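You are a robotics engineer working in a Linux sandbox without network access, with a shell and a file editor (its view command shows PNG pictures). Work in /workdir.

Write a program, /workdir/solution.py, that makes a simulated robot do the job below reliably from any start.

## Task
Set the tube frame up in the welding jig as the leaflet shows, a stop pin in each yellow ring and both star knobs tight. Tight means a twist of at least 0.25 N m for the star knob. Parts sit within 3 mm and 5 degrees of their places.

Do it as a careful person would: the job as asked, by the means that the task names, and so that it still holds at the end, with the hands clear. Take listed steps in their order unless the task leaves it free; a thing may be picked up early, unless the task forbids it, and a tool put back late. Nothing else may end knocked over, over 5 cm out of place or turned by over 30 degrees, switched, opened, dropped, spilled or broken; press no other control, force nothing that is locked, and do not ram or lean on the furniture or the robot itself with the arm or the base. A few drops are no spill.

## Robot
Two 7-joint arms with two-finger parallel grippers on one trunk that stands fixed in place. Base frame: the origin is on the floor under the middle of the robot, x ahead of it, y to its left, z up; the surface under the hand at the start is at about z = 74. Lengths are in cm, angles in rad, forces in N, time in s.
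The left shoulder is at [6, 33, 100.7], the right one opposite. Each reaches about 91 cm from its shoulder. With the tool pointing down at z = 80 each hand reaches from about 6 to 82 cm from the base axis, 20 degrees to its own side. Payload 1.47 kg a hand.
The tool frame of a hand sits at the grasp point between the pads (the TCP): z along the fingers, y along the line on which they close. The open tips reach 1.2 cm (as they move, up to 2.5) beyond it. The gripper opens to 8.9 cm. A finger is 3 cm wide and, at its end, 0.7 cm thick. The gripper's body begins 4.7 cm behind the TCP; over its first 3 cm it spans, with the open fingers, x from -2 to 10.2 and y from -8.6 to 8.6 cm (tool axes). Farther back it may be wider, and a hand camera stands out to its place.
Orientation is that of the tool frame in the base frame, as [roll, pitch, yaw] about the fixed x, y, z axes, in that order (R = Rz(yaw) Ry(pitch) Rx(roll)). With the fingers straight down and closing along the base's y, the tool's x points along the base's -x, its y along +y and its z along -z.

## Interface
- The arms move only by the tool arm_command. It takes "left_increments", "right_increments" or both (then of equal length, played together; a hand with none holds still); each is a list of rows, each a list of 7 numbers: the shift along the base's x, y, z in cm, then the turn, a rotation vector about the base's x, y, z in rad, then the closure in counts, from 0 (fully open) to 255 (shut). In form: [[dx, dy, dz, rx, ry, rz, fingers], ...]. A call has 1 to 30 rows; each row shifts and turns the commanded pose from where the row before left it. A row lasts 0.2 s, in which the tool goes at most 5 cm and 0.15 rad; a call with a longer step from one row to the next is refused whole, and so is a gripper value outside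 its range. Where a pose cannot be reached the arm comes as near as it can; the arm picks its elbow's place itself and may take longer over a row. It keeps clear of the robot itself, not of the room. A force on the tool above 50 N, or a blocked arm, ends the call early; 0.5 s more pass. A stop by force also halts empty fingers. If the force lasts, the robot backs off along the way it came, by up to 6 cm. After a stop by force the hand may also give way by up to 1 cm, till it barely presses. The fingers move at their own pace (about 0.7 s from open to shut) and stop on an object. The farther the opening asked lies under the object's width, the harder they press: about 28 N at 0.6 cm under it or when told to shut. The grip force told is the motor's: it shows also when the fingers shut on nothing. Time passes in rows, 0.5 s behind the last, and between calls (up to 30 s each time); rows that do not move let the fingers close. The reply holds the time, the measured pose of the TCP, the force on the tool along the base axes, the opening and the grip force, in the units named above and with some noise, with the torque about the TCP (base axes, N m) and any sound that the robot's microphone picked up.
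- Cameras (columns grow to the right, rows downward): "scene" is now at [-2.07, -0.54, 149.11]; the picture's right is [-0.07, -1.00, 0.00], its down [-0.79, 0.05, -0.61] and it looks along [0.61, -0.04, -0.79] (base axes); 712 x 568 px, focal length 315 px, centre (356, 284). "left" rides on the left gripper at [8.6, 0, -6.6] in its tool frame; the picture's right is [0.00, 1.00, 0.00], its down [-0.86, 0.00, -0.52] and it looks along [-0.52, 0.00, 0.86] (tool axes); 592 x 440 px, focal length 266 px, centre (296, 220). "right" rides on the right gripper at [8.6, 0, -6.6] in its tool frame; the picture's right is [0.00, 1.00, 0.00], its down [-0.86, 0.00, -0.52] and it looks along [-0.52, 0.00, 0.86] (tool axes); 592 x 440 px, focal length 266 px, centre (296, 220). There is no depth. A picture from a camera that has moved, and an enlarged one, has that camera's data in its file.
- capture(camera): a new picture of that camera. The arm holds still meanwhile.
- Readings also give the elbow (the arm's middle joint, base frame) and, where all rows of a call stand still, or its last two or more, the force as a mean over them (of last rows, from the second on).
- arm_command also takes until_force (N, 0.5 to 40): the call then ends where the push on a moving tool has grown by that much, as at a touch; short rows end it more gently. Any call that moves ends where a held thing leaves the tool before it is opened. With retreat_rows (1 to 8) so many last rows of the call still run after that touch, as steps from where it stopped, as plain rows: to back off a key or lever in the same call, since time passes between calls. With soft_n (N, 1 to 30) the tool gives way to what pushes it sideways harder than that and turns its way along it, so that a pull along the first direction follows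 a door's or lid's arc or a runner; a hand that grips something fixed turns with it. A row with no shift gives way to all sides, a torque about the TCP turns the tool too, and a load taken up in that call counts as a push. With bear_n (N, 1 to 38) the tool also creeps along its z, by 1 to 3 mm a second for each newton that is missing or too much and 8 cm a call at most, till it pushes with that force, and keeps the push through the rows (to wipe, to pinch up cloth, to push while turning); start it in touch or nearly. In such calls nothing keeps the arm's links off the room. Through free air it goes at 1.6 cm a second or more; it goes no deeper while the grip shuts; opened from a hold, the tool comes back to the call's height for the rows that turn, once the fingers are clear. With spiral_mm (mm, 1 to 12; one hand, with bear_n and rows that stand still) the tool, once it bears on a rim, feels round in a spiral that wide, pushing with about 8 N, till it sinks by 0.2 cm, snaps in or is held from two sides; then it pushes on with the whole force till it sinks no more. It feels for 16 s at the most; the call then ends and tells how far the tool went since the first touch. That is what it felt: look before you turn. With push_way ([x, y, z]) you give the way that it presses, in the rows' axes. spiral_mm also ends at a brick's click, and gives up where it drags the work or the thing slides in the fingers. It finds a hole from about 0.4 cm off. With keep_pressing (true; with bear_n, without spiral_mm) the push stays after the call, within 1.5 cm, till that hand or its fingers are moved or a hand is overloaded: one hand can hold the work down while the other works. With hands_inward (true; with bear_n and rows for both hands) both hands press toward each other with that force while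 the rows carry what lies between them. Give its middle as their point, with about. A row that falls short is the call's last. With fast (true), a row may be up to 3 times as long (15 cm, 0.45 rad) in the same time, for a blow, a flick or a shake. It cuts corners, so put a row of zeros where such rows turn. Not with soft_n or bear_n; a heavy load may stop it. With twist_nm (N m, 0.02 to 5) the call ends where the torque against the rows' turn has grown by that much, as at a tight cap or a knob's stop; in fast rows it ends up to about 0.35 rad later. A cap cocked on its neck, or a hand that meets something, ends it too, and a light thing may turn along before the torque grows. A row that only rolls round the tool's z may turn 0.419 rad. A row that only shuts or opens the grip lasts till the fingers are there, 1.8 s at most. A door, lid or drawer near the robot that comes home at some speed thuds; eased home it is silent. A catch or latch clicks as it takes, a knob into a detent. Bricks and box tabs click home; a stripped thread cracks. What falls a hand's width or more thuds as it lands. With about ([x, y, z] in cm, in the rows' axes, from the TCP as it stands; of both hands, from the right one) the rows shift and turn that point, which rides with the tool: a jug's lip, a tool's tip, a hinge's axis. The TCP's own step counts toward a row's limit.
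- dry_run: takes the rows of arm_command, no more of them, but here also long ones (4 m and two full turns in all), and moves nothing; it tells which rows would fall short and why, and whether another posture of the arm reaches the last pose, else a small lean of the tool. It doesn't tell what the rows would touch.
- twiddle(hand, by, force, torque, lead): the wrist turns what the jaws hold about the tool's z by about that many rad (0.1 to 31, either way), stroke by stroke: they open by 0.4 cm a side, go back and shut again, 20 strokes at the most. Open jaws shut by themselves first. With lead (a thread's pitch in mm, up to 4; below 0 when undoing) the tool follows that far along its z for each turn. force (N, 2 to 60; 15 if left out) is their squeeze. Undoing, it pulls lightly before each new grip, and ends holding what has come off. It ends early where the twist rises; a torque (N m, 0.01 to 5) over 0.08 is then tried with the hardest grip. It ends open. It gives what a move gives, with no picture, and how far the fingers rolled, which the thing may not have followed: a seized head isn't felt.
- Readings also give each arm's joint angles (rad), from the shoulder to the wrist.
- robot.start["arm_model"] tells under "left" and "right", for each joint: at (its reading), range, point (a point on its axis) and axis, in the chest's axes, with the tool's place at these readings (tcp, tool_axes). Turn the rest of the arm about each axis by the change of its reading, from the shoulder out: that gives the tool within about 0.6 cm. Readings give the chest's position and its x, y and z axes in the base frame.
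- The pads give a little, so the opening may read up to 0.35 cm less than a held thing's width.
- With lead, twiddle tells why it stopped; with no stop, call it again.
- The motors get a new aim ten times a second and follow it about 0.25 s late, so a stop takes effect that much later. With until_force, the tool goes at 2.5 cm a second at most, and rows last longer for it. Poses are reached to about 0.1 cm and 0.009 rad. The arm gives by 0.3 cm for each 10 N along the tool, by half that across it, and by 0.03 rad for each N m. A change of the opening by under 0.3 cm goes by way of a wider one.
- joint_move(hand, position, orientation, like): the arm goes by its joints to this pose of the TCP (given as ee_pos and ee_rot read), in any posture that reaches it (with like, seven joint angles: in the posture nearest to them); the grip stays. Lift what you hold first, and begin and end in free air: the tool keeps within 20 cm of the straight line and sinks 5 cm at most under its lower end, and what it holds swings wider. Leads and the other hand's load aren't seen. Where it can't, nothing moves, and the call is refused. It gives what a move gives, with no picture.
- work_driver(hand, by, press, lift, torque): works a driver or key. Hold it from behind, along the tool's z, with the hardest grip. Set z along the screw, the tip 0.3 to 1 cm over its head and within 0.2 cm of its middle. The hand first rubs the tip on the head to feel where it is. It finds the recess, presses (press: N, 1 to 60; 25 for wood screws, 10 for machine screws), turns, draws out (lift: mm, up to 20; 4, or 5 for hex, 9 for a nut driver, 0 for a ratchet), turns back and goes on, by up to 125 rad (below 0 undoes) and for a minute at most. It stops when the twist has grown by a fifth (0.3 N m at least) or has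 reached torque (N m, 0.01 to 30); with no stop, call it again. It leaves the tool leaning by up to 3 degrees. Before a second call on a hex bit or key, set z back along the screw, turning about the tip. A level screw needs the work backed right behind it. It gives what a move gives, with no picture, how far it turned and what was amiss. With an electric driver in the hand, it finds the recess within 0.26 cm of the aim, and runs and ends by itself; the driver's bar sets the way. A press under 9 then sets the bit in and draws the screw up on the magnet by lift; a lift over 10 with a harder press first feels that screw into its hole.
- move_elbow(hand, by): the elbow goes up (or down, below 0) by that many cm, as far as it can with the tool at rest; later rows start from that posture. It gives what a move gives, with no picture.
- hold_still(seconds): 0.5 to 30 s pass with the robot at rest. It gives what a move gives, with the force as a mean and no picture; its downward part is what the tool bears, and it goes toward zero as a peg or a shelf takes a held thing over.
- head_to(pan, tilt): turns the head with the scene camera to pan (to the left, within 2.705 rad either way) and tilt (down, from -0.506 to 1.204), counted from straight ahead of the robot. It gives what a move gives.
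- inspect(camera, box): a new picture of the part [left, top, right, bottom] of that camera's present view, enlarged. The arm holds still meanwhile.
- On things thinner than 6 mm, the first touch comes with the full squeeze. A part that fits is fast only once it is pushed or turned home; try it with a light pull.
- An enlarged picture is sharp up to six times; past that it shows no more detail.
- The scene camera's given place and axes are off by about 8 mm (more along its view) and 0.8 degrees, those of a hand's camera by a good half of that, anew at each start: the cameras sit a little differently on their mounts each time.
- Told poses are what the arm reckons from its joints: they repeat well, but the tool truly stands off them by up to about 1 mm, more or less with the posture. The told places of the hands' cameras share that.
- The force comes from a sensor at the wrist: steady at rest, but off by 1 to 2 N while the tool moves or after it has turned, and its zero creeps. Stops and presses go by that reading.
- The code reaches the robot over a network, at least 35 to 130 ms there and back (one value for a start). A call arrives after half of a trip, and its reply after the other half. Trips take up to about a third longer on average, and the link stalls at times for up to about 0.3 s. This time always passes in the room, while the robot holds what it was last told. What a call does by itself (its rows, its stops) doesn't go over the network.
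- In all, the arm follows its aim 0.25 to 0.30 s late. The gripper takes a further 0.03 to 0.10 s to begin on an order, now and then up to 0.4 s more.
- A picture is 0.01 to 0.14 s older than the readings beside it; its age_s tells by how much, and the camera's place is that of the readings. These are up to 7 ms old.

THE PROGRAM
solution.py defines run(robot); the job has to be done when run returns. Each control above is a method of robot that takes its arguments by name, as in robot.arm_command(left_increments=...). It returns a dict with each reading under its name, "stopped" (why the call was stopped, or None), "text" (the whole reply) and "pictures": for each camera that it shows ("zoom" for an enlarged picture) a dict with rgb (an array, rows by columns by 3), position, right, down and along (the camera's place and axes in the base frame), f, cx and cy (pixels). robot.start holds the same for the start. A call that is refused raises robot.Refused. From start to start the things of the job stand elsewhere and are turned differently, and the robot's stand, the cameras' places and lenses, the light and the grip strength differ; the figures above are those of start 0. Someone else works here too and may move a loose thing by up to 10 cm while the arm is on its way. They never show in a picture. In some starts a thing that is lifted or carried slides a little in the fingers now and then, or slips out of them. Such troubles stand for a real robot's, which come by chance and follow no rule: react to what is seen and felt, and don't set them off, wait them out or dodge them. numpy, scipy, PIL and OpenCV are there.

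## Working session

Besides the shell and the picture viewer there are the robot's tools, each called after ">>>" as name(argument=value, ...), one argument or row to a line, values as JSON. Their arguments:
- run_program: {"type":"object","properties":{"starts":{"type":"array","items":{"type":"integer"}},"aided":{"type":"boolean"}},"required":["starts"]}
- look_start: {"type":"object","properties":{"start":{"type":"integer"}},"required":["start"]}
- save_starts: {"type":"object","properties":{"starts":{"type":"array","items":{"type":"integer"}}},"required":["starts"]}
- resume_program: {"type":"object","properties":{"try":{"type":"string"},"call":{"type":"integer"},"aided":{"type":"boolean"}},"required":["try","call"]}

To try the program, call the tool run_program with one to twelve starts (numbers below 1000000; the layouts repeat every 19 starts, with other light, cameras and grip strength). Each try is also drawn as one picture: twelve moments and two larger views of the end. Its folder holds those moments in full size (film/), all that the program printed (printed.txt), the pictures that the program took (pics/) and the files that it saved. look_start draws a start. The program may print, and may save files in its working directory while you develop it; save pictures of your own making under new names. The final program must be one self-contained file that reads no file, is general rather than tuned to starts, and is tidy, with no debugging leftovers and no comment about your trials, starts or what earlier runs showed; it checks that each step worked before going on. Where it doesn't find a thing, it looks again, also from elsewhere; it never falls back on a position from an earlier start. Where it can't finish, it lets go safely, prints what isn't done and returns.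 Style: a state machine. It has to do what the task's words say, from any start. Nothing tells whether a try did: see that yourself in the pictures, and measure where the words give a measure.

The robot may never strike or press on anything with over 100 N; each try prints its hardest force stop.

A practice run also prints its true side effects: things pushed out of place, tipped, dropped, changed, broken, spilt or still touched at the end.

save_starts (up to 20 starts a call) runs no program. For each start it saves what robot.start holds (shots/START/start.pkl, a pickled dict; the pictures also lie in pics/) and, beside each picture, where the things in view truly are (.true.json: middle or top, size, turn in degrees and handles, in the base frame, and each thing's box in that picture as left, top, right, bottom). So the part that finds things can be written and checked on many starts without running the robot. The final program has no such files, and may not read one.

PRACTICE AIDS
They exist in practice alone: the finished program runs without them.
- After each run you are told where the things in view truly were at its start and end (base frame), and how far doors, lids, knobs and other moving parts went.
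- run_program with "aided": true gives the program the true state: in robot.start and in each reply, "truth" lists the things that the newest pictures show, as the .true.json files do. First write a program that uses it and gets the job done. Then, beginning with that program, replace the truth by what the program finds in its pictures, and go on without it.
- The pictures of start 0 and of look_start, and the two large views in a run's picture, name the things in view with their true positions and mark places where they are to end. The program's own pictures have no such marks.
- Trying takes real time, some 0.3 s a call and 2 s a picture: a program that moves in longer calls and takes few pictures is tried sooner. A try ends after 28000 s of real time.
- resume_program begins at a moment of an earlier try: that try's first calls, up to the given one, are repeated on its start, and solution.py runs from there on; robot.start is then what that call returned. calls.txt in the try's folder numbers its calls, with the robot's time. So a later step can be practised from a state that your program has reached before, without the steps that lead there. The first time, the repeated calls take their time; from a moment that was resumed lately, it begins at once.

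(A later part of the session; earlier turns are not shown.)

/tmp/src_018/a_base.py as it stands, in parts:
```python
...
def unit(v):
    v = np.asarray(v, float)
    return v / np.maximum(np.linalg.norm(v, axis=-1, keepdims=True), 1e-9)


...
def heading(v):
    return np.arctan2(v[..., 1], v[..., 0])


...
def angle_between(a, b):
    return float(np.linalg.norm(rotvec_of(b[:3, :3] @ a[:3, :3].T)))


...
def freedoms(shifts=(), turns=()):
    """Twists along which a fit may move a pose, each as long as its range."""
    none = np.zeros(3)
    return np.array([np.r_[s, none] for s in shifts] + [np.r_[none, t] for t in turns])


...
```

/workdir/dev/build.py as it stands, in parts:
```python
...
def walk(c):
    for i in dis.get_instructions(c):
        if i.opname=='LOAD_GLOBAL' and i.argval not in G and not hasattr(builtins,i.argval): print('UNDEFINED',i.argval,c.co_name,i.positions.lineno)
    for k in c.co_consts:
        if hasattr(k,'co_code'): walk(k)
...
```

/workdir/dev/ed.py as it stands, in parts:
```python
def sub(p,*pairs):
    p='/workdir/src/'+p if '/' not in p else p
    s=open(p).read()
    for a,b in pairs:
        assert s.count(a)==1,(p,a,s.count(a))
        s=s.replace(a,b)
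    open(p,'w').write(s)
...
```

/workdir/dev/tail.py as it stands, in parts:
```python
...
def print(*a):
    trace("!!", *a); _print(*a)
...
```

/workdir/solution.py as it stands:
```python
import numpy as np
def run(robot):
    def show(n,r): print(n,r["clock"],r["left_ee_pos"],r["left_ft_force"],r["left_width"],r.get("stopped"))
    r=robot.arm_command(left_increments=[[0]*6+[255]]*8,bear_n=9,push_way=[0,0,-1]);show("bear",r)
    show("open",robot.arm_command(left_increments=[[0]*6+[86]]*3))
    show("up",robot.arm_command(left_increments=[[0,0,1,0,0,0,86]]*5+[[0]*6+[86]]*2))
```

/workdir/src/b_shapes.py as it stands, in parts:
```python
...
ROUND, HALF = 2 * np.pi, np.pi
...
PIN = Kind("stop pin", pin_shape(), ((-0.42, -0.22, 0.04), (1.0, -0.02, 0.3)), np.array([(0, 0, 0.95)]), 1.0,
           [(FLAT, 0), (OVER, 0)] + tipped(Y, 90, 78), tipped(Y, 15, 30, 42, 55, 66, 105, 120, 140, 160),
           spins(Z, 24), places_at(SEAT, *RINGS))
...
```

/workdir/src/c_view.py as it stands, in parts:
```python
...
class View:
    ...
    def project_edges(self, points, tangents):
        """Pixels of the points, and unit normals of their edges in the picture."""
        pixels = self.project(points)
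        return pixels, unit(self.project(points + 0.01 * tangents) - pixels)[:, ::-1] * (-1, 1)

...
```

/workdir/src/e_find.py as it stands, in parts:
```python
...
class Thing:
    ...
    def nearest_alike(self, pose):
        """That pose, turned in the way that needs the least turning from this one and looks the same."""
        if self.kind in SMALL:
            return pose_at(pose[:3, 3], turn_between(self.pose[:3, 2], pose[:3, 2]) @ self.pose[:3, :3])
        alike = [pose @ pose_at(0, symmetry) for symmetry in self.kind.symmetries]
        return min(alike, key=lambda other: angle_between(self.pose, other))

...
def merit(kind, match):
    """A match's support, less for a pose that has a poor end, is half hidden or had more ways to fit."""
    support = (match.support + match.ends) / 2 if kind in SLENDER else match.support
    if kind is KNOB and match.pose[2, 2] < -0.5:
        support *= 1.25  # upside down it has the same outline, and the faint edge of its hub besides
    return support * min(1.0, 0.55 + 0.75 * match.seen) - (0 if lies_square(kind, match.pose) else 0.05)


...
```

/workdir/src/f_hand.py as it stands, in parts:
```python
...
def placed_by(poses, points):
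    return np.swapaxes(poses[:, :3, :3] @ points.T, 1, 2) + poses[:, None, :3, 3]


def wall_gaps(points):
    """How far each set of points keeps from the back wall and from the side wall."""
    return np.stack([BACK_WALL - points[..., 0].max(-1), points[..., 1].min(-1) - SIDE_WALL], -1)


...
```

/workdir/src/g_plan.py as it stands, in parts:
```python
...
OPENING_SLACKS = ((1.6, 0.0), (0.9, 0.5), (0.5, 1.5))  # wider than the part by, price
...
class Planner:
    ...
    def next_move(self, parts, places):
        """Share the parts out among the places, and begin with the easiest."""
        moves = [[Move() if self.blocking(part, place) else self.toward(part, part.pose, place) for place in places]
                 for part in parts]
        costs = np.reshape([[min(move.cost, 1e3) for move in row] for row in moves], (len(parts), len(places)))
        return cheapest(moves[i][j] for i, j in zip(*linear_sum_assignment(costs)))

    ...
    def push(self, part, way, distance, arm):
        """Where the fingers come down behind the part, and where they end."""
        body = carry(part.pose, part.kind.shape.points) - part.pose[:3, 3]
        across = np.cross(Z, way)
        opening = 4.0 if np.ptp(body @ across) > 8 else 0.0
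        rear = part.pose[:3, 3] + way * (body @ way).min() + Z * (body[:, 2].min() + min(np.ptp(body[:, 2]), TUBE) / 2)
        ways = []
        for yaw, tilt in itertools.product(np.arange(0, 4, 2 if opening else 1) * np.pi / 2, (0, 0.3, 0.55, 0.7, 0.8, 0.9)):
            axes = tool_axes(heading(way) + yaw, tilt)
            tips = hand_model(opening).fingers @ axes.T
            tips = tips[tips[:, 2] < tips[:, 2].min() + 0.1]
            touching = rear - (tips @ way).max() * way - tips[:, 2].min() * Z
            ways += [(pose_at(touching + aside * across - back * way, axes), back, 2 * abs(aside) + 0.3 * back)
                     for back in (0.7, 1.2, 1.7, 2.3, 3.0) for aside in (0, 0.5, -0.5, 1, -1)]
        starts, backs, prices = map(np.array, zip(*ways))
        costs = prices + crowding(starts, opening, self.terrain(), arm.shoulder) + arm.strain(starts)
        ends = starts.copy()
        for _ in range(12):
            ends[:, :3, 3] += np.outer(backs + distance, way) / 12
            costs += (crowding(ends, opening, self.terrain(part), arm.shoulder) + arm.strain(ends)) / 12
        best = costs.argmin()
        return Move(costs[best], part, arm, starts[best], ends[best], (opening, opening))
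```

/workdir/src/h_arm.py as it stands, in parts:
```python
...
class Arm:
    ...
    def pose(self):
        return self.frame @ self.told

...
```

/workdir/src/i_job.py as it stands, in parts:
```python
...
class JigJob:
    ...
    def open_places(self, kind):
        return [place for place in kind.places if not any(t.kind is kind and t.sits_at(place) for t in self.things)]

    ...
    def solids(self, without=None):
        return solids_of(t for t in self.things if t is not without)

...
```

```bash
cd /workdir && sed -n 1,290p src/i_job.py
```

```text
# --------------------------------------------------------------------------
# The state machine
# --------------------------------------------------------------------------

BENCH_HEIGHT = 74.0  # roughly; the hand cameras measure it
# A mitred tube comes down so far aside along its y, and slides home between these heights.
LEAD_IN = {LONG: (0.25, 0.6, 0.3), SHORT: (-0.2, 1.7, 0.8)}
KNOB_TORQUE = 0.45
SEEK_SPOTS = [(15, 8), (15, -12), (0, 25), (26, 32), (5, 50), (-24, 42), (-5, 0), (-26, 0),
              (0, -27), (26, -32), (5, -48), (-24, -42)]
MAX_SETBACKS = 30
MAX_MOVES = 90
MAX_SEARCHES = 5


class State(Enum):
    CALIBRATE = auto()
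    SURVEY = auto()
    CHOOSE = auto()
    SEEK = auto()
    APPROACH = auto()
    GRIP = auto()
    CARRY = auto()
    LOWER = auto()
    RELEASE = auto()
    SHOVE = auto()
    PLUCK = auto()
    RESEAT = auto()
    TIGHTEN = auto()
    RECOVER = auto()
    FINISH = auto()
    END = auto()


class JigJob:
    """Each state is a method of the same name that gives the next state."""

    def __init__(self, robot):
        self.link = Link(robot)
        self.head = Head(self.link)
        self.arms = [Arm(self.link, "left"), Arm(self.link, "right")]
        self.things = []
        self.phantoms = []     # sightings that a close look has disproved
        self.used_stops = []   # where the present part has been put down on its way
        self.doubted = []      # parts that seem to be in place, but need a close look
        self.move = Move()
        self.held = None       # the carried part's pose in the tool's frame
        self.seat = None       # where that part is to be set down
        self.calibrated = False
        self.surveyed = False  # nothing was touched since the last survey
        self.setbacks = self.moves = self.searches = 0

    def run(self):
        state = State.CALIBRATE
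        while state is not State.END:
            trace("==", state.name, self.link.readings["clock"])
            try:
                state = getattr(self, state.name.lower())()
            except Setback as setback:
                print(f"{state.name.lower()}: {setback}")
                self.setbacks += 1
                state = State.RECOVER if self.setbacks < MAX_SETBACKS + 3 else State.END
        for task in self.undone():
            print("Not done:", task)

    # What is known

    def open_places(self, kind):
        return [place for place in kind.places if not any(t.kind is kind and t.sits_at(place) for t in self.things)]

    def loose(self, kind):
        return [t for t in self.things if t.kind is kind and not t.placed]

    def slack_knobs(self):
        return [t for t in self.things if t.kind is KNOB and t.placed and not t.tight]

    def undone(self):
        tasks = [f"{len(self.open_places(kind))} x {kind.name} not in place" for kind in ORDER if self.open_places(kind)]
        return tasks + ["star knob not tight"] * len(self.slack_knobs())

    def next_kind(self):
        return next((kind for kind in ORDER if self.open_places(kind)), None)

    def solids(self, without=None):
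        return solids_of(t for t in self.things if t is not without)

    def terrain(self, without=None):
        return Terrain(self.solids(without))

    def clear_away(self, but=None):
        """Park every arm but that one, and make that one ready."""
        for arm in self.arms:
            arm.frame = arm.usual_frame
            if not arm.parked and arm.contorted:
                arm.rise(20.0)
                arm.unpark()
            if not arm.parked and arm is not but:
                arm.travel(arm.ready_pose, self.terrain())
                arm.park()
        if but and but.parked:
            but.unpark()

    # Finding things

    def calibrate(self):
        for arm in self.arms:
            arm.park()
        plate, picture = self.sight_plate()
        plates = []
        for arm in self.arms:
            arm.frame = arm.usual_frame = inverse(plate)
            self.clear_away(but=arm)
            result = calibrate(self.calibration_pictures(arm), plate, 3.0)
            if result is None:
                raise Setback(f"the {arm.name} camera does not make out the jig")
            arm.mount, arm.usual_frame = result[0], inverse(result[1])
            plates.append(result[1])
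        self.clear_away()
        result = calibrate([picture], nudged(plates[0], twist_between(*plates) / 2), 0.001)
        if result is None:
            raise Setback("the cameras disagree about the jig")
        self.head.mount, self.head.frame = result[0], inverse(result[1])
        self.calibrated = True
        return State.SURVEY

    def sight_plate(self):
        """The plate's rough pose in the base frame, and an enlarged picture of it."""
        z = BENCH_HEIGHT - TABLE
        for pan in (0.0, 0.6, -0.6):
            self.link.call("head_to", pan=pan, tilt=0.92)
            self.head.lens = self.link.picture("scene")
            for distance, bearing in itertools.product((60, 35, 85), (0, 0.5, -0.5)):
                view = self.head.look(turn(Z * (pan + bearing))[None] @ (distance, 0, z), 28.0)
                rings = view.on_level(ring_pixels(view, z), z)
                if len(rings):
                    view = self.head.look(rings.mean(0)[None], 23.0)
                    plate = find_plate([view], z)
                    if plate is not None:
                        return plate, view.picture
        raise Setback("the jig is not to be seen")

    def calibration_pictures(self, arm):
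        outward = unit(-arm.shoulder * (1, 1, 0))
        middle = -outward * max(6, np.hypot(*arm.shoulder[:2]) - 61)
        pictures = []
        for aside, height, spin, tilt in ((10, 18, -1.7, 0), (10, 13, 0, 0), (-10, 13, 0, 0), (-10, 18, 1.7, 0),
                                          (0, 13, 0.7, 0), (0, 12, 1.4, 0.65)):
            position = middle + arm.side * aside * np.cross(Z, outward) + height * Z
            arm.go([pose_at(position, tool_axes(heading(outward) + arm.side * spin, tilt))])
            self.link.call("hold_still", seconds=0.6)
            pictures.append(arm.look().picture)
        return pictures

    def survey(self):
        """Look the whole bench over: check what is in place, and find everything else anew."""
        self.clear_away()
        view = self.head.panorama()
        placed = [t for t in self.things if t.placed]
        kept = [part for part in placed if still_shows(part, view, solids_of(t for t in placed if t is not part))]
        search = Search(view, kept, self.phantoms)
        search.find({kind: max(len(kind.places), 1) - sum(t.kind is kind for t in kept) for kind in KINDS})
        trace("lost", *[(t.kind.name, t.pose[:3, 3], t in kept) for t in placed if t not in kept or not t.placed])
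        self.things, self.surveyed = search.things, True
        self.doubted += [t for t in self.things if t.placed and t not in kept]
        sketch("survey", [view], [(t.kind.shape, t.pose) for t in self.things])
        trace("found", *[(t.kind.name, t.pose[:3, 3], t.pose[2, 2], t.support) for t in self.things if t not in kept])
        return State.CHOOSE

    def seek(self):
        """Look for the next part with the hand cameras, where the scene camera may not see it."""
        kind, sightings = self.next_kind(), []
        self.searches += 1
        self.things = [t for t in self.things if t not in self.loose(kind)]
        for spot in SEEK_SPOTS:
            arm = min(self.arms, key=lambda arm: abs(arm.shoulder[1] - spot[1]))
            self.clear_away(but=arm)
            sightings += self.look_around(arm, np.r_[spot, TABLE], kind)
            if any(part.support > SURE for part in sightings):
                break
        if not sightings:
            self.phantoms = []
            return State.SURVEY
        self.things.append(max(sightings, key=lambda part: part.support))
        return State.CHOOSE

    def look_around(self, arm, spot, kind, instead_of=None):
        """Search from over a spot, or just round it for a better match of a part; lists what is found."""
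        axes = [tool_axes(heading(spot - arm.shoulder), tilt) for tilt in (0.2, 0.5, 0.8)]
        poses = np.array([pose_at(spot - a @ (-2.8, 0, 12.2), a) for a in axes])
        arm.opening = FULL_OPENING
        arm.travel(poses[arm.strain(poses).argmin()], self.terrain(), land=False)
        view, others = arm.look(), [t for t in self.things if t is not instead_of]
        found = Search(view, others, self.phantoms, spot if instead_of else None).find({kind: 1})
        sketch("around", [view], [(t.kind.shape, t.pose) for t in found])
        trace("around", spot, *[(t.pose[:3, 3], t.pose[:3, 2], t.support) for t in found])
        return found

    # Choosing

    def choose(self):
        kind = self.next_kind()
        if self.setbacks >= MAX_SETBACKS or self.moves >= MAX_MOVES:
            return State.FINISH
        if kind is None:
            return State.TIGHTEN if self.slack_knobs() else State.FINISH if self.surveyed else State.SURVEY
        new_stage = kind in (LONG, CLAMP) and self.move.part and self.move.part.kind is not kind
        if new_stage and not self.surveyed:
            return State.SURVEY
        self.doubted = [t for t in self.doubted if t in self.things and t.placed]
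        if self.doubted:
            return State.RESEAT
        planner, places = Planner(self.things, self.arms, self.used_stops), self.open_places(kind)
        wanted = [t for t in self.things if t.strayed] or self.loose(kind)
        parts = [part for part in wanted if part.kind is kind and not planner.covering(part)]
        if self.adopt(planner.next_move(parts, places)):
            return State.APPROACH
        if not self.surveyed:
            return State.SURVEY
        if self.adopt(cheapest(planner.shove(part, places) for part in parts)):
            return State.SHOVE
        if self.adopt(planner.clearing(wanted)):
            return State.PLUCK
        return State.SEEK if self.searches < MAX_SEARCHES else State.FINISH

    def adopt(self, move):
        """Make that the present move, if it is a possible one."""
        if move.cost < np.inf:
            self.move = move
        return move.cost < np.inf

    # Fetching

    def approach(self):
        """Measure the part from close by, and plan its move again with that."""
        part, arm = self.move.part, self.move.arm
        trace("move", part.kind.name, arm.name, self.move.cost, self.move.stop.final, part.pose[:3, 3], part.pose[:3, 2], "to", self.move.stop.seat[:3, 3], self.move.stop.seat[:3, 2])
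        if not self.examine():
            return State.CHOOSE
        planner = Planner(self.things, self.arms, self.used_stops, parked_price=3.0)
        places = self.open_places(part.kind)
        if self.move.stop.final:
            places = [place for place in places if apart(place, self.move.stop.seat) < 2]
        if not places or part.placed or planner.covering(part):
            return State.CHOOSE
        return State.GRIP if self.adopt(planner.next_move([part], places)) and self.move.arm is arm else State.CHOOSE

    def pluck(self):
        """Pinch a part that is wedged or in the way, to lay it aside."""
        part, arm = self.move.part, self.move.arm
        trace("pluck", part.kind.name, arm.name, self.move.cost, part.pose[:3, 3], part.pose[:3, 2])
        placed, planner = part.placed, Planner(self.things, [arm])
        as_thought = self.examine() and part.placed == placed and not planner.covering(part)
        return State.GRIP if as_thought and self.adopt(planner.pluck(part)) else State.CHOOSE

    def reseat(self):
        """Measure a placed part from close by; a tube is set in afresh unless it lies just right."""
        part = self.doubted.pop()
        place = part.nearest_place

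        def planned(arms):
            return self.adopt(Planner(self.things, arms).toward(part, part.pose, place, relays=0))

        astray = planned(self.arms) and self.examine() and part.kind in TUBES and apart(part.pose, place) > 0.12
        return State.GRIP if astray and planned([self.move.arm]) else State.CHOOSE

    def examine(self):
        """Refine the part's pose from above; False if it lies otherwise than was thought."""
        part, kind = self.move.part, self.move.part.kind
        self.moves += 1
        self.clear_away(but=self.move.arm)
        views, solids, found = self.close_views(), self.solids(part), []
        match = best_match(kind, part.look_alikes, views, solids)
        if not is_credible(kind, match, 0.7 if kind is KNOB else 0.55):
            trace("doubtful", match.support, match.ends)
            found = self.look_around(self.move.arm, part.pose[:3, 3], kind, instead_of=part)
            match = best_match(kind, [match.pose] + [pose for t in found for pose in t.look_alikes], views, solids)
        trace("examined", twist_between(part.pose, match.pose) * [1, 1, 1, 57, 57, 57], match.support, match.ends, match.seen)
        sketch("examine", views, [(kind.shape, match.pose)])
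        if is_credible(kind, match, LIKELY):
            part.pose, part.support = match.pose, MEASURED
            return True
        self.things.remove(part)
        self.phantoms.append(part)
        if not found or found[0].support < LIKELY:
            raise Setback(f"the {kind.name} is not where it was seen")
        self.things += found
        return False

    def close_views(self):
```

```bash
cd /workdir && sed -n 291,560p src/i_job.py
```

```text
        """The part from over where it is to be gripped, and from more sides unless it lies square on the bench."""
        part, arm, tool, terrain = self.move.part, self.move.arm, self.move.pick, self.terrain()
        arm.opening = GRASPS[part.kind].width + 3.0
        arm.travel(drawn_back(tool, 6.0), terrain, land=False)
        points = carry(part.pose, part.kind.shape.points)
        raised = part.placed or (part.kind in SLENDER and part.pose[2, 3] > TABLE + TUBE)
        views = self.views_of(part, arm) if raised else [arm.look(points)]
        if not lies_square(part.kind, part.pose):
            pivot = pose_at(part.pose[:3, 3])
            asides = np.array([nudged(pivot, np.r_[Z, spin * tool[:3, 2]]) @ inverse(pivot) @ arm.pose
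                               for spin in (0.8, -0.8)])
            costs = np.minimum(crowding(asides, arm.opening, terrain, arm.shoulder), 9) + arm.strain(asides)
            if costs.min() < np.inf:
                arm.travel(asides[costs.argmin()], terrain, land=False)
                views.append(arm.look(points))
        return views

    def grip(self):
        move, part, arm = self.move, self.move.part, self.move.arm
        above = drawn_back(move.pick, 4.5)
        self.surveyed = False
        trace("grip", move.cost, move.openings, (inverse(part.pose) @ move.pick)[:3, 3], move.pick[:3, 2], move.stop and move.put[:3, 2])
        arm.opening = move.openings[0]
        arm.travel(above, self.terrain())
        arm.settle(above)
        if arm.feel([move.pick], 6.0) > 0.3:
            arm.shunned.append(move.pick)
            raise Setback(f"the fingers met something on the way down to the {part.kind.name}")
        width = arm.set_fingers(0.0)
        trace("width", width, arm.reading("ft_force"), twist_between(move.pick, arm.pose) * [1, 1, 1, 57, 57, 57])
        across = between_pads(carry(inverse(move.pick) @ part.pose, part.kind.shape.points))[:, 1]
        if abs(width - np.ptp(across)) > (0.3 if move.stop else 0.6):
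            arm.set_fingers(move.openings[0])
            raise Setback(f"the fingers shut to {width:.1f} cm, which is not the {part.kind.name}")
        self.held = inverse(arm.pose) @ part.pose
        self.held[1, 3] = (inverse(move.pick) @ part.pose)[1, 3]
        arm.go([above], step=1.5)
        self.check_hold()
        if move.stop is None:
            return State.RECOVER
        self.seat = shifted(move.put @ inverse(move.pick) @ part.pose, -move.stop.drop * Z)
        return State.CARRY

    def holding(self):
        return self.held is not None and self.move.arm.reading("width") > 0.7

    def check_hold(self):
        if not self.holding():
            raise Setback(f"the {self.move.part.kind.name} is no longer in the fingers")

    def carry(self):
        part, arm = self.move.part, self.move.arm
        load = carry(self.held, part.kind.shape.points[::2])
        arm.travel(shifted(self.seat, self.move.stop.hover * Z) @ inverse(self.held), self.terrain(part), load)
        self.check_hold()
        return State.LOWER

    # Fitting

    def views_of(self, part, arm):
        """The part from the hand and from the head, both tied to the jig where it shows."""
        points = carry(part.pose, part.kind.shape.points)
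        view = arm.look(np.r_[points, points * (1, 1, 0)], 5.0)
        if (abs(part.pose[:2, 3]) < (14, 22)).all():
            view = arm.sight_jig(view, part.pose[:3, 3] * (1, 1, 0), self.solids())
        return [view, self.head.look(points, 2.0, arm.solids)]

    def measure_hold(self):
        """See how the part sits in the fingers."""
        part, arm = self.move.part, self.move.arm
        shape, part.pose = part.kind.shape, arm.pose @ self.held
        views = self.views_of(part, arm)
        pose, (side, closing, ahead) = arm.pose @ self.held, arm.pose[:3, :3].T
        matches = []
        for slide, swing, handicap in ((0.25, 0.1, 0.0), (1.0, 0.3, 0.03), (1.5, 1.0, 0.06)):
            turns = [swing / shape.radius * closing, 0.1 / max(shape.radius, 5) * Z]
            turns += [0.3 * pose[:3, 2]] * (part.kind is KNOB)
            match = fit(shape, pose, views, freedoms([slide * side, 0.2 * closing, slide * ahead], turns), self.solids(part))
            matches.append((match.support - handicap, match))
            trace("hold", (twist_between(pose, match.pose).reshape(2, 3) @ arm.pose[:3, :3]).ravel() * [1, 1, 1, 57, 57, 57], match.support, match.ends, match.seen)
        match = max(matches, key=lambda entry: entry[0])[1]
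        sketch("hold", views, [(shape, match.pose), (PLATE_FACE, np.eye(4))])
        if not match.beats(0.25):
            raise Setback(f"cannot see how the {part.kind.name} sits in the fingers")
        part.pose, self.held = match.pose, inverse(arm.pose) @ match.pose

    def align(self, aside):
        """Bring the part over its seat, so far aside; gives the tool poses that set it down there and in the seat."""
        part, arm = self.move.part, self.move.arm
        for _ in range(3):
            self.measure_hold()
            if self.move.stop.final or part.kind is PIN:
                self.seat = part.nearest_alike(self.seat)
            home = self.seat @ inverse(self.held)
            entry = shifted(home, aside * self.seat[:3, 1])
            hover = shifted(entry, self.move.stop.hover * Z)
            change = np.hypot(*(hover - arm.pose)[:2, 3]) + 10 * angle_between(hover, arm.pose)
            if crowding(hover[None], GRASPS[part.kind].width, self.terrain(part), arm.shoulder)[0] == np.inf:
                raise Setback(f"the {part.kind.name} has turned too far in the fingers")
            arm.settle(hover)
            if change < 0.8:
                break
        return entry, home

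    def lower(self):
        """Set the part down by feel; if it stops short, look again and then feel round for its seat."""
        move, arm, kind = self.move, self.move.arm, self.move.part.kind
        aside, *heights = LEAD_IN.get(kind, (0,)) if move.stop.final else (0,)
        opened = hand_model(move.openings[1])
        for attempt, share in enumerate((1, 0, 1, 0.4)):
            entry, home = self.align(share * aside)
            hand = carry(home, np.r_[arm.model.fingers, opened.fingers, opened.body])
            stay = (self.terrain(move.part).height(hand) - hand[:, 2]).max() + (-0.15 if move.stop.topples else 0.15)
            stay = np.clip(stay, -0.2, move.stop.drop + 0.4)
            way = [shifted(pose, height * Z) for pose, height in zip((entry, home), heights)]
            arm.feel(way + [shifted(home, stay * Z)], 8.0 if kind in (LONG, KNOB) else 5.0, step=0.3)
            self.check_hold()
            low_enough = home[2, 3] + max(stay, 0) + 0.4
            trace("lowered", kind.name, attempt, "stay", stay, arm.reading("ft_force"), twist_between(home, arm.pose) * [1, 1, 1, 57, 57, 57])
            for spiral in ({}, {"spiral_mm": 3 + attempt}):
                if arm.pose[2, 3] > low_enough and attempt and not aside:
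                    arm.follow([arm.pose] * 8, bear_n=9, push_way=[0, 0, -1], **spiral)
                    self.check_hold()
                    trace("spiral left", spiral, twist_between(home, arm.pose))
            if arm.pose[2, 3] <= low_enough or not move.stop.final:
                return State.RELEASE
            arm.go([shifted(arm.pose, Z * (home[2, 3] + move.stop.hover - arm.pose[2, 3]))], step=1.5)
        if kind in TUBES:
            seated, = kind.shape.solids(self.seat)
            self.doubted = [t for t in self.things if seated.distance(carry(t.pose, t.kind.shape.points)).min() < 1]
        raise Setback(f"the {kind.name} does not go into its place")

    def release(self):
        """Let go, lift the hand and see where the part has come to rest."""
        part, arm, stop, kind = self.move.part, self.move.arm, self.move.stop, self.move.part.kind
        part.pose, self.held = arm.pose @ self.held, None
        arm.set_fingers(self.move.openings[1])
        if stop.topples:
            arm.go([shifted(arm.pose, 2.0 * unit(stop.fall * (1, 1, 0)) + 0.3 * Z)], step=0.4)
        arm.go([drawn_back(arm.pose, 5.0)], step=1.5)
        part.pose = part.nearest_alike(stop.rest)
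        if not stop.final:
            self.used_stops.append(stop)
            return State.CHOOSE
        self.used_stops = []
        views = self.views_of(part, arm)
        moves = resting_moves(kind, part.pose, 0.1 if kind is PIN else 0.4)
        match = fit(kind.shape, part.pose, views, np.r_[moves, freedoms([0.6 * Z])], self.solids(part))
        if match.pose[2, 3] < part.pose[2, 3] - 0.05:
            match = fit(kind.shape, part.pose, views, moves, self.solids(part))
        trace("rests", kind.name, twist_between(part.pose, match.pose) * [1, 1, 1, 57, 57, 57], match.support, match.ends, match.seen)
        sketch("rests", views, [(kind.shape, match.pose)])
        if not shows_in_place(kind, match):
            self.things.remove(part)
            raise Setback(f"the {kind.name} does not show in its place")
        part.pose = match.pose
        return State.CHOOSE

    def shove(self):
        """Push a part that cannot be gripped where it lies to where it can."""
        move, arm = self.move, self.move.arm
        before = move.part.pose
        if not self.examine():
            return State.CHOOSE
        start, end = (shifted(pose, (move.part.pose - before)[:3, 3] * (1, 1, 0)) for pose in (move.pick, move.put))
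        self.surveyed = False
        arm.opening = move.openings[0]
        arm.travel(shifted(start, 4.5 * Z), self.terrain())
        if arm.feel([start], 6.0) > 0.3 or arm.feel([end], 14.0) > 1.0:
            arm.shunned.append(start)
        arm.go([shifted(arm.pose, 0.5 * unit((start - end)[:3, 3]))], step=1.5)
        arm.go([shifted(arm.pose, 8.0 * Z)])
        return State.SURVEY

    def tighten(self):
        knob = self.slack_knobs()[0]
        place = knob.nearest_place
        arm = min(self.arms, key=lambda arm: np.linalg.norm(place[:3, 3] - arm.shoulder))
        self.moves += 1
        self.surveyed = False
        self.clear_away(but=arm)
        flats = heading(knob.pose[:3, 0]) + np.pi / 2
        outward = heading(place[:3, 3] - arm.shoulder)
        tool = pose_at((*place[:2, 3], knob.pose[2, 3] + finger_tip(GRASPS[KNOB].width) - 0.9),
                       tool_axes(outward + wrap(flats - outward, np.pi / 5)))
        arm.opening = 6.5
        arm.travel(shifted(tool, 4.0 * Z), self.terrain())
        self.measure_knob(knob, arm)
        arm.settle(shifted(tool, 4.0 * Z))
        if arm.feel([tool], 6.0) > 0.3:
            raise Setback("the fingers met something on the way down to the star knob")
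        for _ in range(6):
            reply = self.link.call("twiddle", hand=arm.name, by=25.0, force=20.0, torque=KNOB_TORQUE, lead=1.25)
            trace("twiddle", reply["stopped"], reply.get("fingers rolled"), arm.pose[:3, 3], arm.reading("torque"))
            if "rose to the torque" in (reply["stopped"] or ""):
                knob.tight = True
                break
        arm.go([shifted(arm.pose, 5.0 * Z)], step=1.5)
        arm.travel(shifted(tool, 4.0 * Z), self.terrain())
        self.measure_knob(knob, arm)
        knob.tight = knob.tight and apart(knob.pose, place) < 0.4
        if not knob.tight:
            raise Setback("the star knob is not screwed down")
        return State.CHOOSE

    def measure_knob(self, knob, arm):
        views = self.views_of(knob, arm)
        match = knob_on_stud(knob.nearest_place, views, self.solids(knob))
        trace("knob", twist_between(knob.pose, match.pose), match.support)
        sketch("knob", views, [(KNOB.shape, match.pose)])
        if match.support < LIKELY:
            self.things.remove(knob)
            raise Setback("the star knob is not on its stud")
        knob.pose = match.pose

    # Ending

    def recover(self):
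        """Put down whatever is held, lift the hands clear and start again from a fresh look."""
        if self.holding():
            self.put_aside()
        self.held = None
        for arm in self.arms:
            if not arm.parked:
                if arm.opening < arm.reading("width") - 0.3:
                    arm.set_fingers(arm.reading("width") + 0.8)
                arm.rise(14.0)
        return State.SURVEY if self.calibrated else State.CALIBRATE

    def put_aside(self):
        """Lower the held part onto the free bench, or where it is if the arm doesn't get there."""
        part, arm = self.move.part, self.move.arm
        shape, terrain = part.kind.shape, self.terrain(part)
        arm.rise(arm.pose[2, 3] + 4.0)
        rotation, tools = (arm.pose @ self.held)[:3, :3], []
        if part.kind in SLENDER:
            rotation = turn_between(rotation[:, 0], unit(rotation[:, 0] * (1, 1, 0))) @ rotation
        for turned in products(spins(Z, 8), [rotation]):
            spot = free_spot(shape.points[::7] @ turned.T, terrain, self.arms)
            if spot is not None:
                tools.append(pose_at(spot + Z * (shape.drop(turned) + 4.0), turned) @ inverse(self.held))
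        if tools:
            with contextlib.suppress(Setback):
                load = carry(self.held, 1.2 * shape.points[::2]) + 2 * Z
                arm.travel(min(tools, key=arm.strain), terrain, load, land=False)
        if self.holding():
            lowest = carry(arm.pose @ self.held, shape.points)[:, 2].min()
            arm.feel([shifted(arm.pose, Z * (TABLE - 1.0 - lowest))], 8.0)

    def finish(self):
        self.clear_away()
        return State.END


def run(robot):
    JigJob(robot).run()
```

```bash
cd /workdir && python3 dev/build.py && cat dev/t_first.py && ls runs | grep -E '^01[4-7]' | tr '\n' ' ' && df -h . | tail -1
```

```text
2265 lines
ATTR? capture 2258
from lib import *
cv2.setNumThreads(1)
for r in sys.argv[1:]:
    d=load_sketch(r,1);v=d['views'][0];t0=time.time()
    F=Search(v,[]).find({k:max(len(k.places),1) for k in KINDS})
    old=d['others'];txt=''
    for f in F:
        o=min((t for t in old if t.kind is f.kind),key=lambda t:apart(t.pose,f.pose))
        if apart(o.pose,f.pose)>.3 or angle_between(f.pose,f.nearest_alike(o.pose))>.15: txt+=' [%s %s %.2f d%.1f a%.2f]'%(f.kind.name,f.pose[:3,3],f.support,apart(o.pose,f.pose),angle_between(f.pose,f.nearest_alike(o.pose)))
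    print(r,len(F),len(old),'min %.2f'%min(f.support for f in F if f.kind in ORDER),'%.0fs'%(time.time()-t0),txt,flush=True)
014_start13 014_start14 014_start16 014_start17 015_start0 015_start1 015_start10 015_start12 015_start2 015_start3 015_start4 015_start5 015_start6 015_start7 015_start8 015_start9 016_start11 016_start15 016_start18 016_start6 017_start20 017_start21 017_start22 017_start23 017_start25 017_start30 017_start34 017_start37 /dev/vda        252G   11G   71G  14% /
```

```bash
cd /workdir && (python3 dev/t_first.py 014_start13 014_start14 014_start16 014_start17 015_start0 015_start1 015_start10 015_start12 015_start2 016_start11 > /tmp/a.txt 2>&1 &) ; python3 dev/t_first.py 015_start3 015_start4 015_start5 015_start6 015_start7 015_start8 015_start9 016_start15 016_start18 ; sleep 25; cat /tmp/a.txt
```

```text
015_start3 21 21 min 0.51 27s  [leaflet [19.88 -2.38 -3.25] 0.69 d0.6 a0.00]
015_start4 21 21 min 0.44 65s  [leaflet [20.   -0.07 -3.25] 0.69 d0.6 a0.00]
015_start5 21 21 min 0.45 54s  [leaflet [19.99 -0.06 -3.25] 0.68 d0.6 a0.00]
014_start13 21 21 min 0.49 66s  [leaflet [19.99  0.   -3.25] 0.62 d0.6 a0.00]
014_start14 21 21 min 0.44 57s  [leaflet [19.07 -4.69 -3.25] 0.70 d0.5 a0.00]
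014_start16 21 21 min 0.52 21s  [leaflet [19.27 -0.34 -3.25] 0.68 d0.6 a0.00]
014_start17 21 21 min 0.57 22s  [leaflet [20.76  0.1  -3.25] 0.70 d0.6 a0.00]Traceback (most recent call last):
  File "/workdir/dev/t_first.py", line 4, in <module>
    d=load_sketch(r,1);v=d['views'][0];t0=time.time()
  File "/workdir/dev/lib.py", line 38, in load_sketch
    d=pickle.load(open(sorted(glob.glob(f'/workdir/runs/*{run}'))[-1]+'/sk%03d.pkl'%n,'rb'));vs=[]
                  ~~~~^^^^^^^^^^^^^^^^^^^^^^^^^^^^^^^^^^^^^^^^^^^^^^^^^^^^^^^^^^^^^^^^^^^^^
FileNotFoundError: [Errno 2] No such file or directory: '/workdir/runs/015_start6/sk001.pkl'
```

```bash
cd /workdir && ls runs/*/sk001.pkl | tr '\n' ' '; python3 dev/t_first.py 016_start6 015_start7 015_start8 015_start9 016_start15 016_start18 ; cat /tmp/a.txt
```

```text
runs/012_start16/sk001.pkl runs/014_start13/sk001.pkl runs/014_start14/sk001.pkl runs/014_start16/sk001.pkl runs/014_start17/sk001.pkl runs/015_start0/sk001.pkl runs/015_start1/sk001.pkl runs/015_start10/sk001.pkl runs/015_start12/sk001.pkl runs/015_start2/sk001.pkl runs/015_start3/sk001.pkl runs/015_start4/sk001.pkl runs/015_start5/sk001.pkl runs/015_start7/sk001.pkl runs/015_start8/sk001.pkl runs/015_start9/sk001.pkl runs/016_start11/sk001.pkl runs/016_start15/sk001.pkl runs/016_start18/sk001.pkl runs/016_start6/sk001.pkl runs/017_start20/sk001.pkl runs/017_start21/sk001.pkl runs/017_start22/sk001.pkl runs/017_start23/sk001.pkl runs/017_start25/sk001.pkl runs/017_start30/sk001.pkl runs/017_start34/sk001.pkl runs/017_start37/sk001.pkl runs/018_start23/sk001.pkl runs/018_start24/sk001.pkl runs/018_start26/sk001.pkl runs/018_start27/sk001.pkl runs/018_start29/sk001.pkl runs/018_start31/sk001.pkl runs/018_start32/sk001.pkl runs/018_start33/sk001.pkl runs/018_start34/sk001.pkl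 runs/018_start35/sk001.pkl runs/019_start23/sk001.pkl runs/019_start24/sk001.pkl runs/019_start26/sk001.pkl runs/019_start27/sk001.pkl runs/019_start29/sk001.pkl runs/019_start31/sk001.pkl runs/019_start32/sk001.pkl runs/019_start33/sk001.pkl runs/019_start34/sk001.pkl runs/019_start35/sk001.pkl 016_start6 21 21 min 0.47 62s  [leaflet [20.26  0.04 -3.25] 0.57 d1.6 a0.00]
015_start7 21 21 min 0.55 25s  [leaflet [19.99  0.01 -3.25] 0.59 d0.6 a0.00]
015_start8 21 21 min 0.41 56s  [leaflet [20.   -0.17 -3.25] 0.70 d0.6 a0.00] [stop pin [ 8.28 22.11 -2.  ] 0.53 d0.2 a0.22]
015_start9 21 21 min 0.53 23s  [leaflet [19.14  3.2  -3.25] 0.71 d0.6 a0.00]
016_start15 21 21 min 0.50 59s  [leaflet [20.02  0.1  -3.25] 0.68 d0.6 a0.00]
016_start18 21 21 min 0.50 54s  [leaflet [20.01  0.   -3.25] 0.65 d0.6 a0.00]
014_start13 21 21 min 0.49 66s  [leaflet [19.99  0.   -3.25] 0.62 d0.6 a0.00]
014_start14 21 21 min 0.44 57s  [leaflet [19.07 -4.69 -3.25] 0.70 d0.5 a0.00]
014_start16 21 21 min 0.52 21s  [leaflet [19.27 -0.34 -3.25] 0.68 d0.6 a0.00]
014_start17 21 21 min 0.57 22s  [leaflet [20.76  0.1  -3.25] 0.70 d0.6 a0.00]
015_start0 21 21 min 0.39 63s  [leaflet [19.8  -0.73 -3.25] 0.69 d0.6 a0.00]
015_start1 21 21 min 0.49 59s  [leaflet [20.03 -0.06 -3.25] 0.74 d0.6 a0.00]
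015_start10 21 21 min 0.51 23s  [leaflet [18.34  0.64 -3.25] 0.68 d0.6 a0.00]
015_start12 21 21 min 0.47 56s  [leaflet [17.81  3.71 -3.25] 0.73 d0.6 a0.00]
015_start2 21 21 min 0.52 51s  [leaflet [20.01 -0.15 -3.25] 0.72 d0.6 a0.00]
016_start11 21 21 min 0.54 26s  [leaflet [18.9   3.65 -3.25] 0.63 d0.6 a0.00]
```

```bash
cd /workdir && python3 dev/build.py final && awk 'length>120{print FILENAME": "FNR": "length}' solution.py | wc -l && awk 'length>120{print FNR": "$0}' solution.py; python3 -m pyflakes solution.py 2>&1 | head; python3 - <<'E'
import ast,re
src=open('/workdir/solution.py').read()
tree=ast.parse(src)
# unused module names / args / attrs
names=[]
for n in ast.walk(tree):
    if isinstance(n,(ast.FunctionDef,ast.ClassDef)): names.append(n.name)
for n in tree.body:
    if isinstance(n,ast.Assign):
        for t in ast.walk(n.targets[0]):
            if isinstance(t,ast.Name): names.append(t.id)
for n in ast.walk(tree):
    if isinstance(n,ast.Attribute) and isinstance(n.ctx,ast.Store): names.append(n.attr)
loads={n.id for n in ast.walk(tree) if isinstance(n,ast.Name) and isinstance(n.ctx,ast.Load)}|{n.attr for n in ast.walk(tree) if isinstance(n,ast.Attribute) and isinstance(n.ctx,ast.Load)}
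print(sorted(set(names)-loads))
for f in ast.walk(tree):
    if isinstance(f,ast.FunctionDef):
        l={n.id for n in ast.walk(f) if isinstance(n,ast.Name) and isinstance(n.ctx,ast.Load)}
        s={n.id for n in ast.walk(f) if isinstance(n,ast.Name) and isinstance(n.ctx,ast.Store)}|{a.arg for a in f.args.args}
        u=s-l-{'_','self'}
        if u: print(f.name,u)
E
```

```text
2192 lines
10
228:         section = np.array([(sy * (half - corner) + corner * np.cos(angle), sz * (half - corner) + corner * np.sin(angle))
686:         slant = np.arccos(min(self.pose[2, 2], 1)) if self.kind is PIN else angle_between(self.pose, self.nearest_alike(place))
892:         thing = Thing(kind, match.pose, merit(kind, match) * (match.seen > 0.3), unit(self.view.eye - match.pose[:3, 3]))
982:         layers = np.round(heading(view.project_edges(points, tangents)[1]) / np.pi * DIRECTIONS).astype(int) % DIRECTIONS
1222:         return cls(costs[slack, symmetry, each], tools[symmetry, each], grasps.width + np.array(OPENING_SLACKS)[slack, 0])
1407:                     moves.append(replace(push, cost=push.cost + 0.2 * distance + planner.next_move([later], places).cost))
1417:         for yaw, tilt in itertools.product(np.arange(0, 4, 2 if opening else 1) * np.pi / 2, (0, 0.3, 0.55, 0.7, 0.8, 0.9)):
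1580:             poses[:, :2, 3] += (np.maximum(1.5 - wall_gaps(placed_by(poses, points)), 0) - ramps[..., None]).max(1) * (-1, 1)
1746:         tasks = [f"{len(self.open_places(kind))} x {kind.name} not in place" for kind in ORDER if self.open_places(kind)]
2023:             match = fit(shape, pose, views, freedoms([slide * side, 0.2 * closing, slide * ahead], turns), self.solids(part))
python3.13: No module named pyflakes
['__init__', 'approach', 'choose', 'finish', 'grip', 'recover', 'release', 'reseat', 'seek', 'survey', 'tighten']
```

```bash
cd /workdir && cat dev/ed.py && cat > /tmp/e.py <<'E'
import sys;sys.path.insert(0,'dev')
from ed import *
sub('b_shapes.py',('''        section = np.array([(sy * (half - corner) + corner * np.cos(angle), sz * (half - corner) + corner * np.sin(angle))
                            for quarter, (sy, sz) in enumerate(((1, 1), (-1, 1), (-1, -1), (1, -1)))
''','''        section = np.array([np.multiply(signs, half - corner) + corner * np.array([np.cos(angle), np.sin(angle)])
                            for quarter, signs in enumerate(((1, 1), (-1, 1), (-1, -1), (1, -1)))
'''))
sub('e_find.py',('''        slant = np.arccos(min(self.pose[2, 2], 1)) if self.kind is PIN else angle_between(self.pose, self.nearest_alike(place))
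''','''        slant = angle_between(self.pose, self.nearest_alike(place))
'''),
('''        thing = Thing(kind, match.pose, merit(kind, match) * (match.seen > 0.3), unit(self.view.eye - match.pose[:3, 3]))
''','''        sight = unit(self.view.eye - match.pose[:3, 3])
        thing = Thing(kind, match.pose, merit(kind, match) * (match.seen > 0.3), sight)
'''),
('''        layers = np.round(heading(view.project_edges(points, tangents)[1]) / np.pi * DIRECTIONS).astype(int) % DIRECTIONS
''','''        _, normals = view.project_edges(points, tangents)
        layers = np.round(heading(normals) / np.pi * DIRECTIONS).astype(int) % DIRECTIONS
'''))
sub('g_plan.py',('''        return cls(costs[slack, symmetry, each], tools[symmetry, each], grasps.width + np.array(OPENING_SLACKS)[slack, 0])
''','''        openings = grasps.width + np.array(OPENING_SLACKS)[slack, 0]
        return cls(costs[slack, symmetry, each], tools[symmetry, each], openings)
'''),
('''                    moves.append(replace(push, cost=push.cost + 0.2 * distance + planner.next_move([later], places).cost))
''','''                    afterward = planner.next_move([later], places)
                    moves.append(replace(push, cost=push.cost + 0.2 * distance + afterward.cost))
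'''),
('''        ways = []
        for yaw, tilt in itertools.product(np.arange(0, 4, 2 if opening else 1) * np.pi / 2, (0, 0.3, 0.55, 0.7, 0.8, 0.9)):
''','''        ways, yaws = [], np.arange(0, ROUND, HALF if opening else HALF / 2)
        for yaw, tilt in itertools.product(yaws, (0, 0.3, 0.55, 0.7, 0.8, 0.9)):
'''))
sub('h_arm.py',('''            poses[:, :2, 3] += (np.maximum(1.5 - wall_gaps(placed_by(poses, points)), 0) - ramps[..., None]).max(1) * (-1, 1)
''','''            off_walls = np.maximum(1.5 - wall_gaps(placed_by(poses, points)), 0)
            poses[:, :2, 3] += (off_walls - ramps[..., None]).max(1) * (-1, 1)
'''))
sub('i_job.py',('''            match = fit(shape, pose, views, freedoms([slide * side, 0.2 * closing, slide * ahead], turns), self.solids(part))
''','''            moves = freedoms([slide * side, 0.2 * closing, slide * ahead], turns)
            match = fit(shape, pose, views, moves, self.solids(part))
'''))
E
cat dev/ed.py | head -20
```

```text
def sub(p,*pairs):
    p='/workdir/src/'+p if '/' not in p else p
    s=open(p).read()
    for a,b in pairs:
        assert s.count(a)==1,(p,a,s.count(a))
        s=s.replace(a,b)
    open(p,'w').write(s)
def swap(p,start,end,new):
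    """replace from the line holding start up to (not including) the line holding end"""
    p='/workdir/src/'+p if '/' not in p else p
    s=open(p).read();assert s.count(start)==1,(start,s.count(start))
    i=s.index(start);j=s.index(end,i+1) if end else len(s)
    open(p,'w').write(s[:i]+new+s[j:])
def sub(p,*pairs):
    p='/workdir/src/'+p if '/' not in p else p
    s=open(p).read()
    for a,b in pairs:
        assert s.count(a)==1,(p,a,s.count(a))
        s=s.replace(a,b)
    open(p,'w').write(s)
def swap(p,start,end,new):
    """replace from the line holding start up to (not including) the line holding end"""
    p='/workdir/src/'+p if '/' not in p else p
    s=open(p).read();assert s.count(start)==1,(start,s.count(start))
    i=s.index(start);j=s.index(end,i+1) if end else len(s)
    open(p,'w').write(s[:i]+new+s[j:])
```

```bash
cd /workdir && python3 /tmp/e.py && python3 - <<'E'
import sys;sys.path.insert(0,'dev')
from ed import *
sub('i_job.py',('''        tasks = [f"{len(self.open_places(kind))} x {kind.name} not in place" for kind in ORDER if self.open_places(kind)]
''','''        missing = {kind.name: len(self.open_places(kind)) for kind in ORDER}
        tasks = [f"{count} x {name} not in place" for name, count in missing.items() if count]
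'''))
E
python3 dev/build.py
```

```text
2272 lines
ATTR? capture 2265
```

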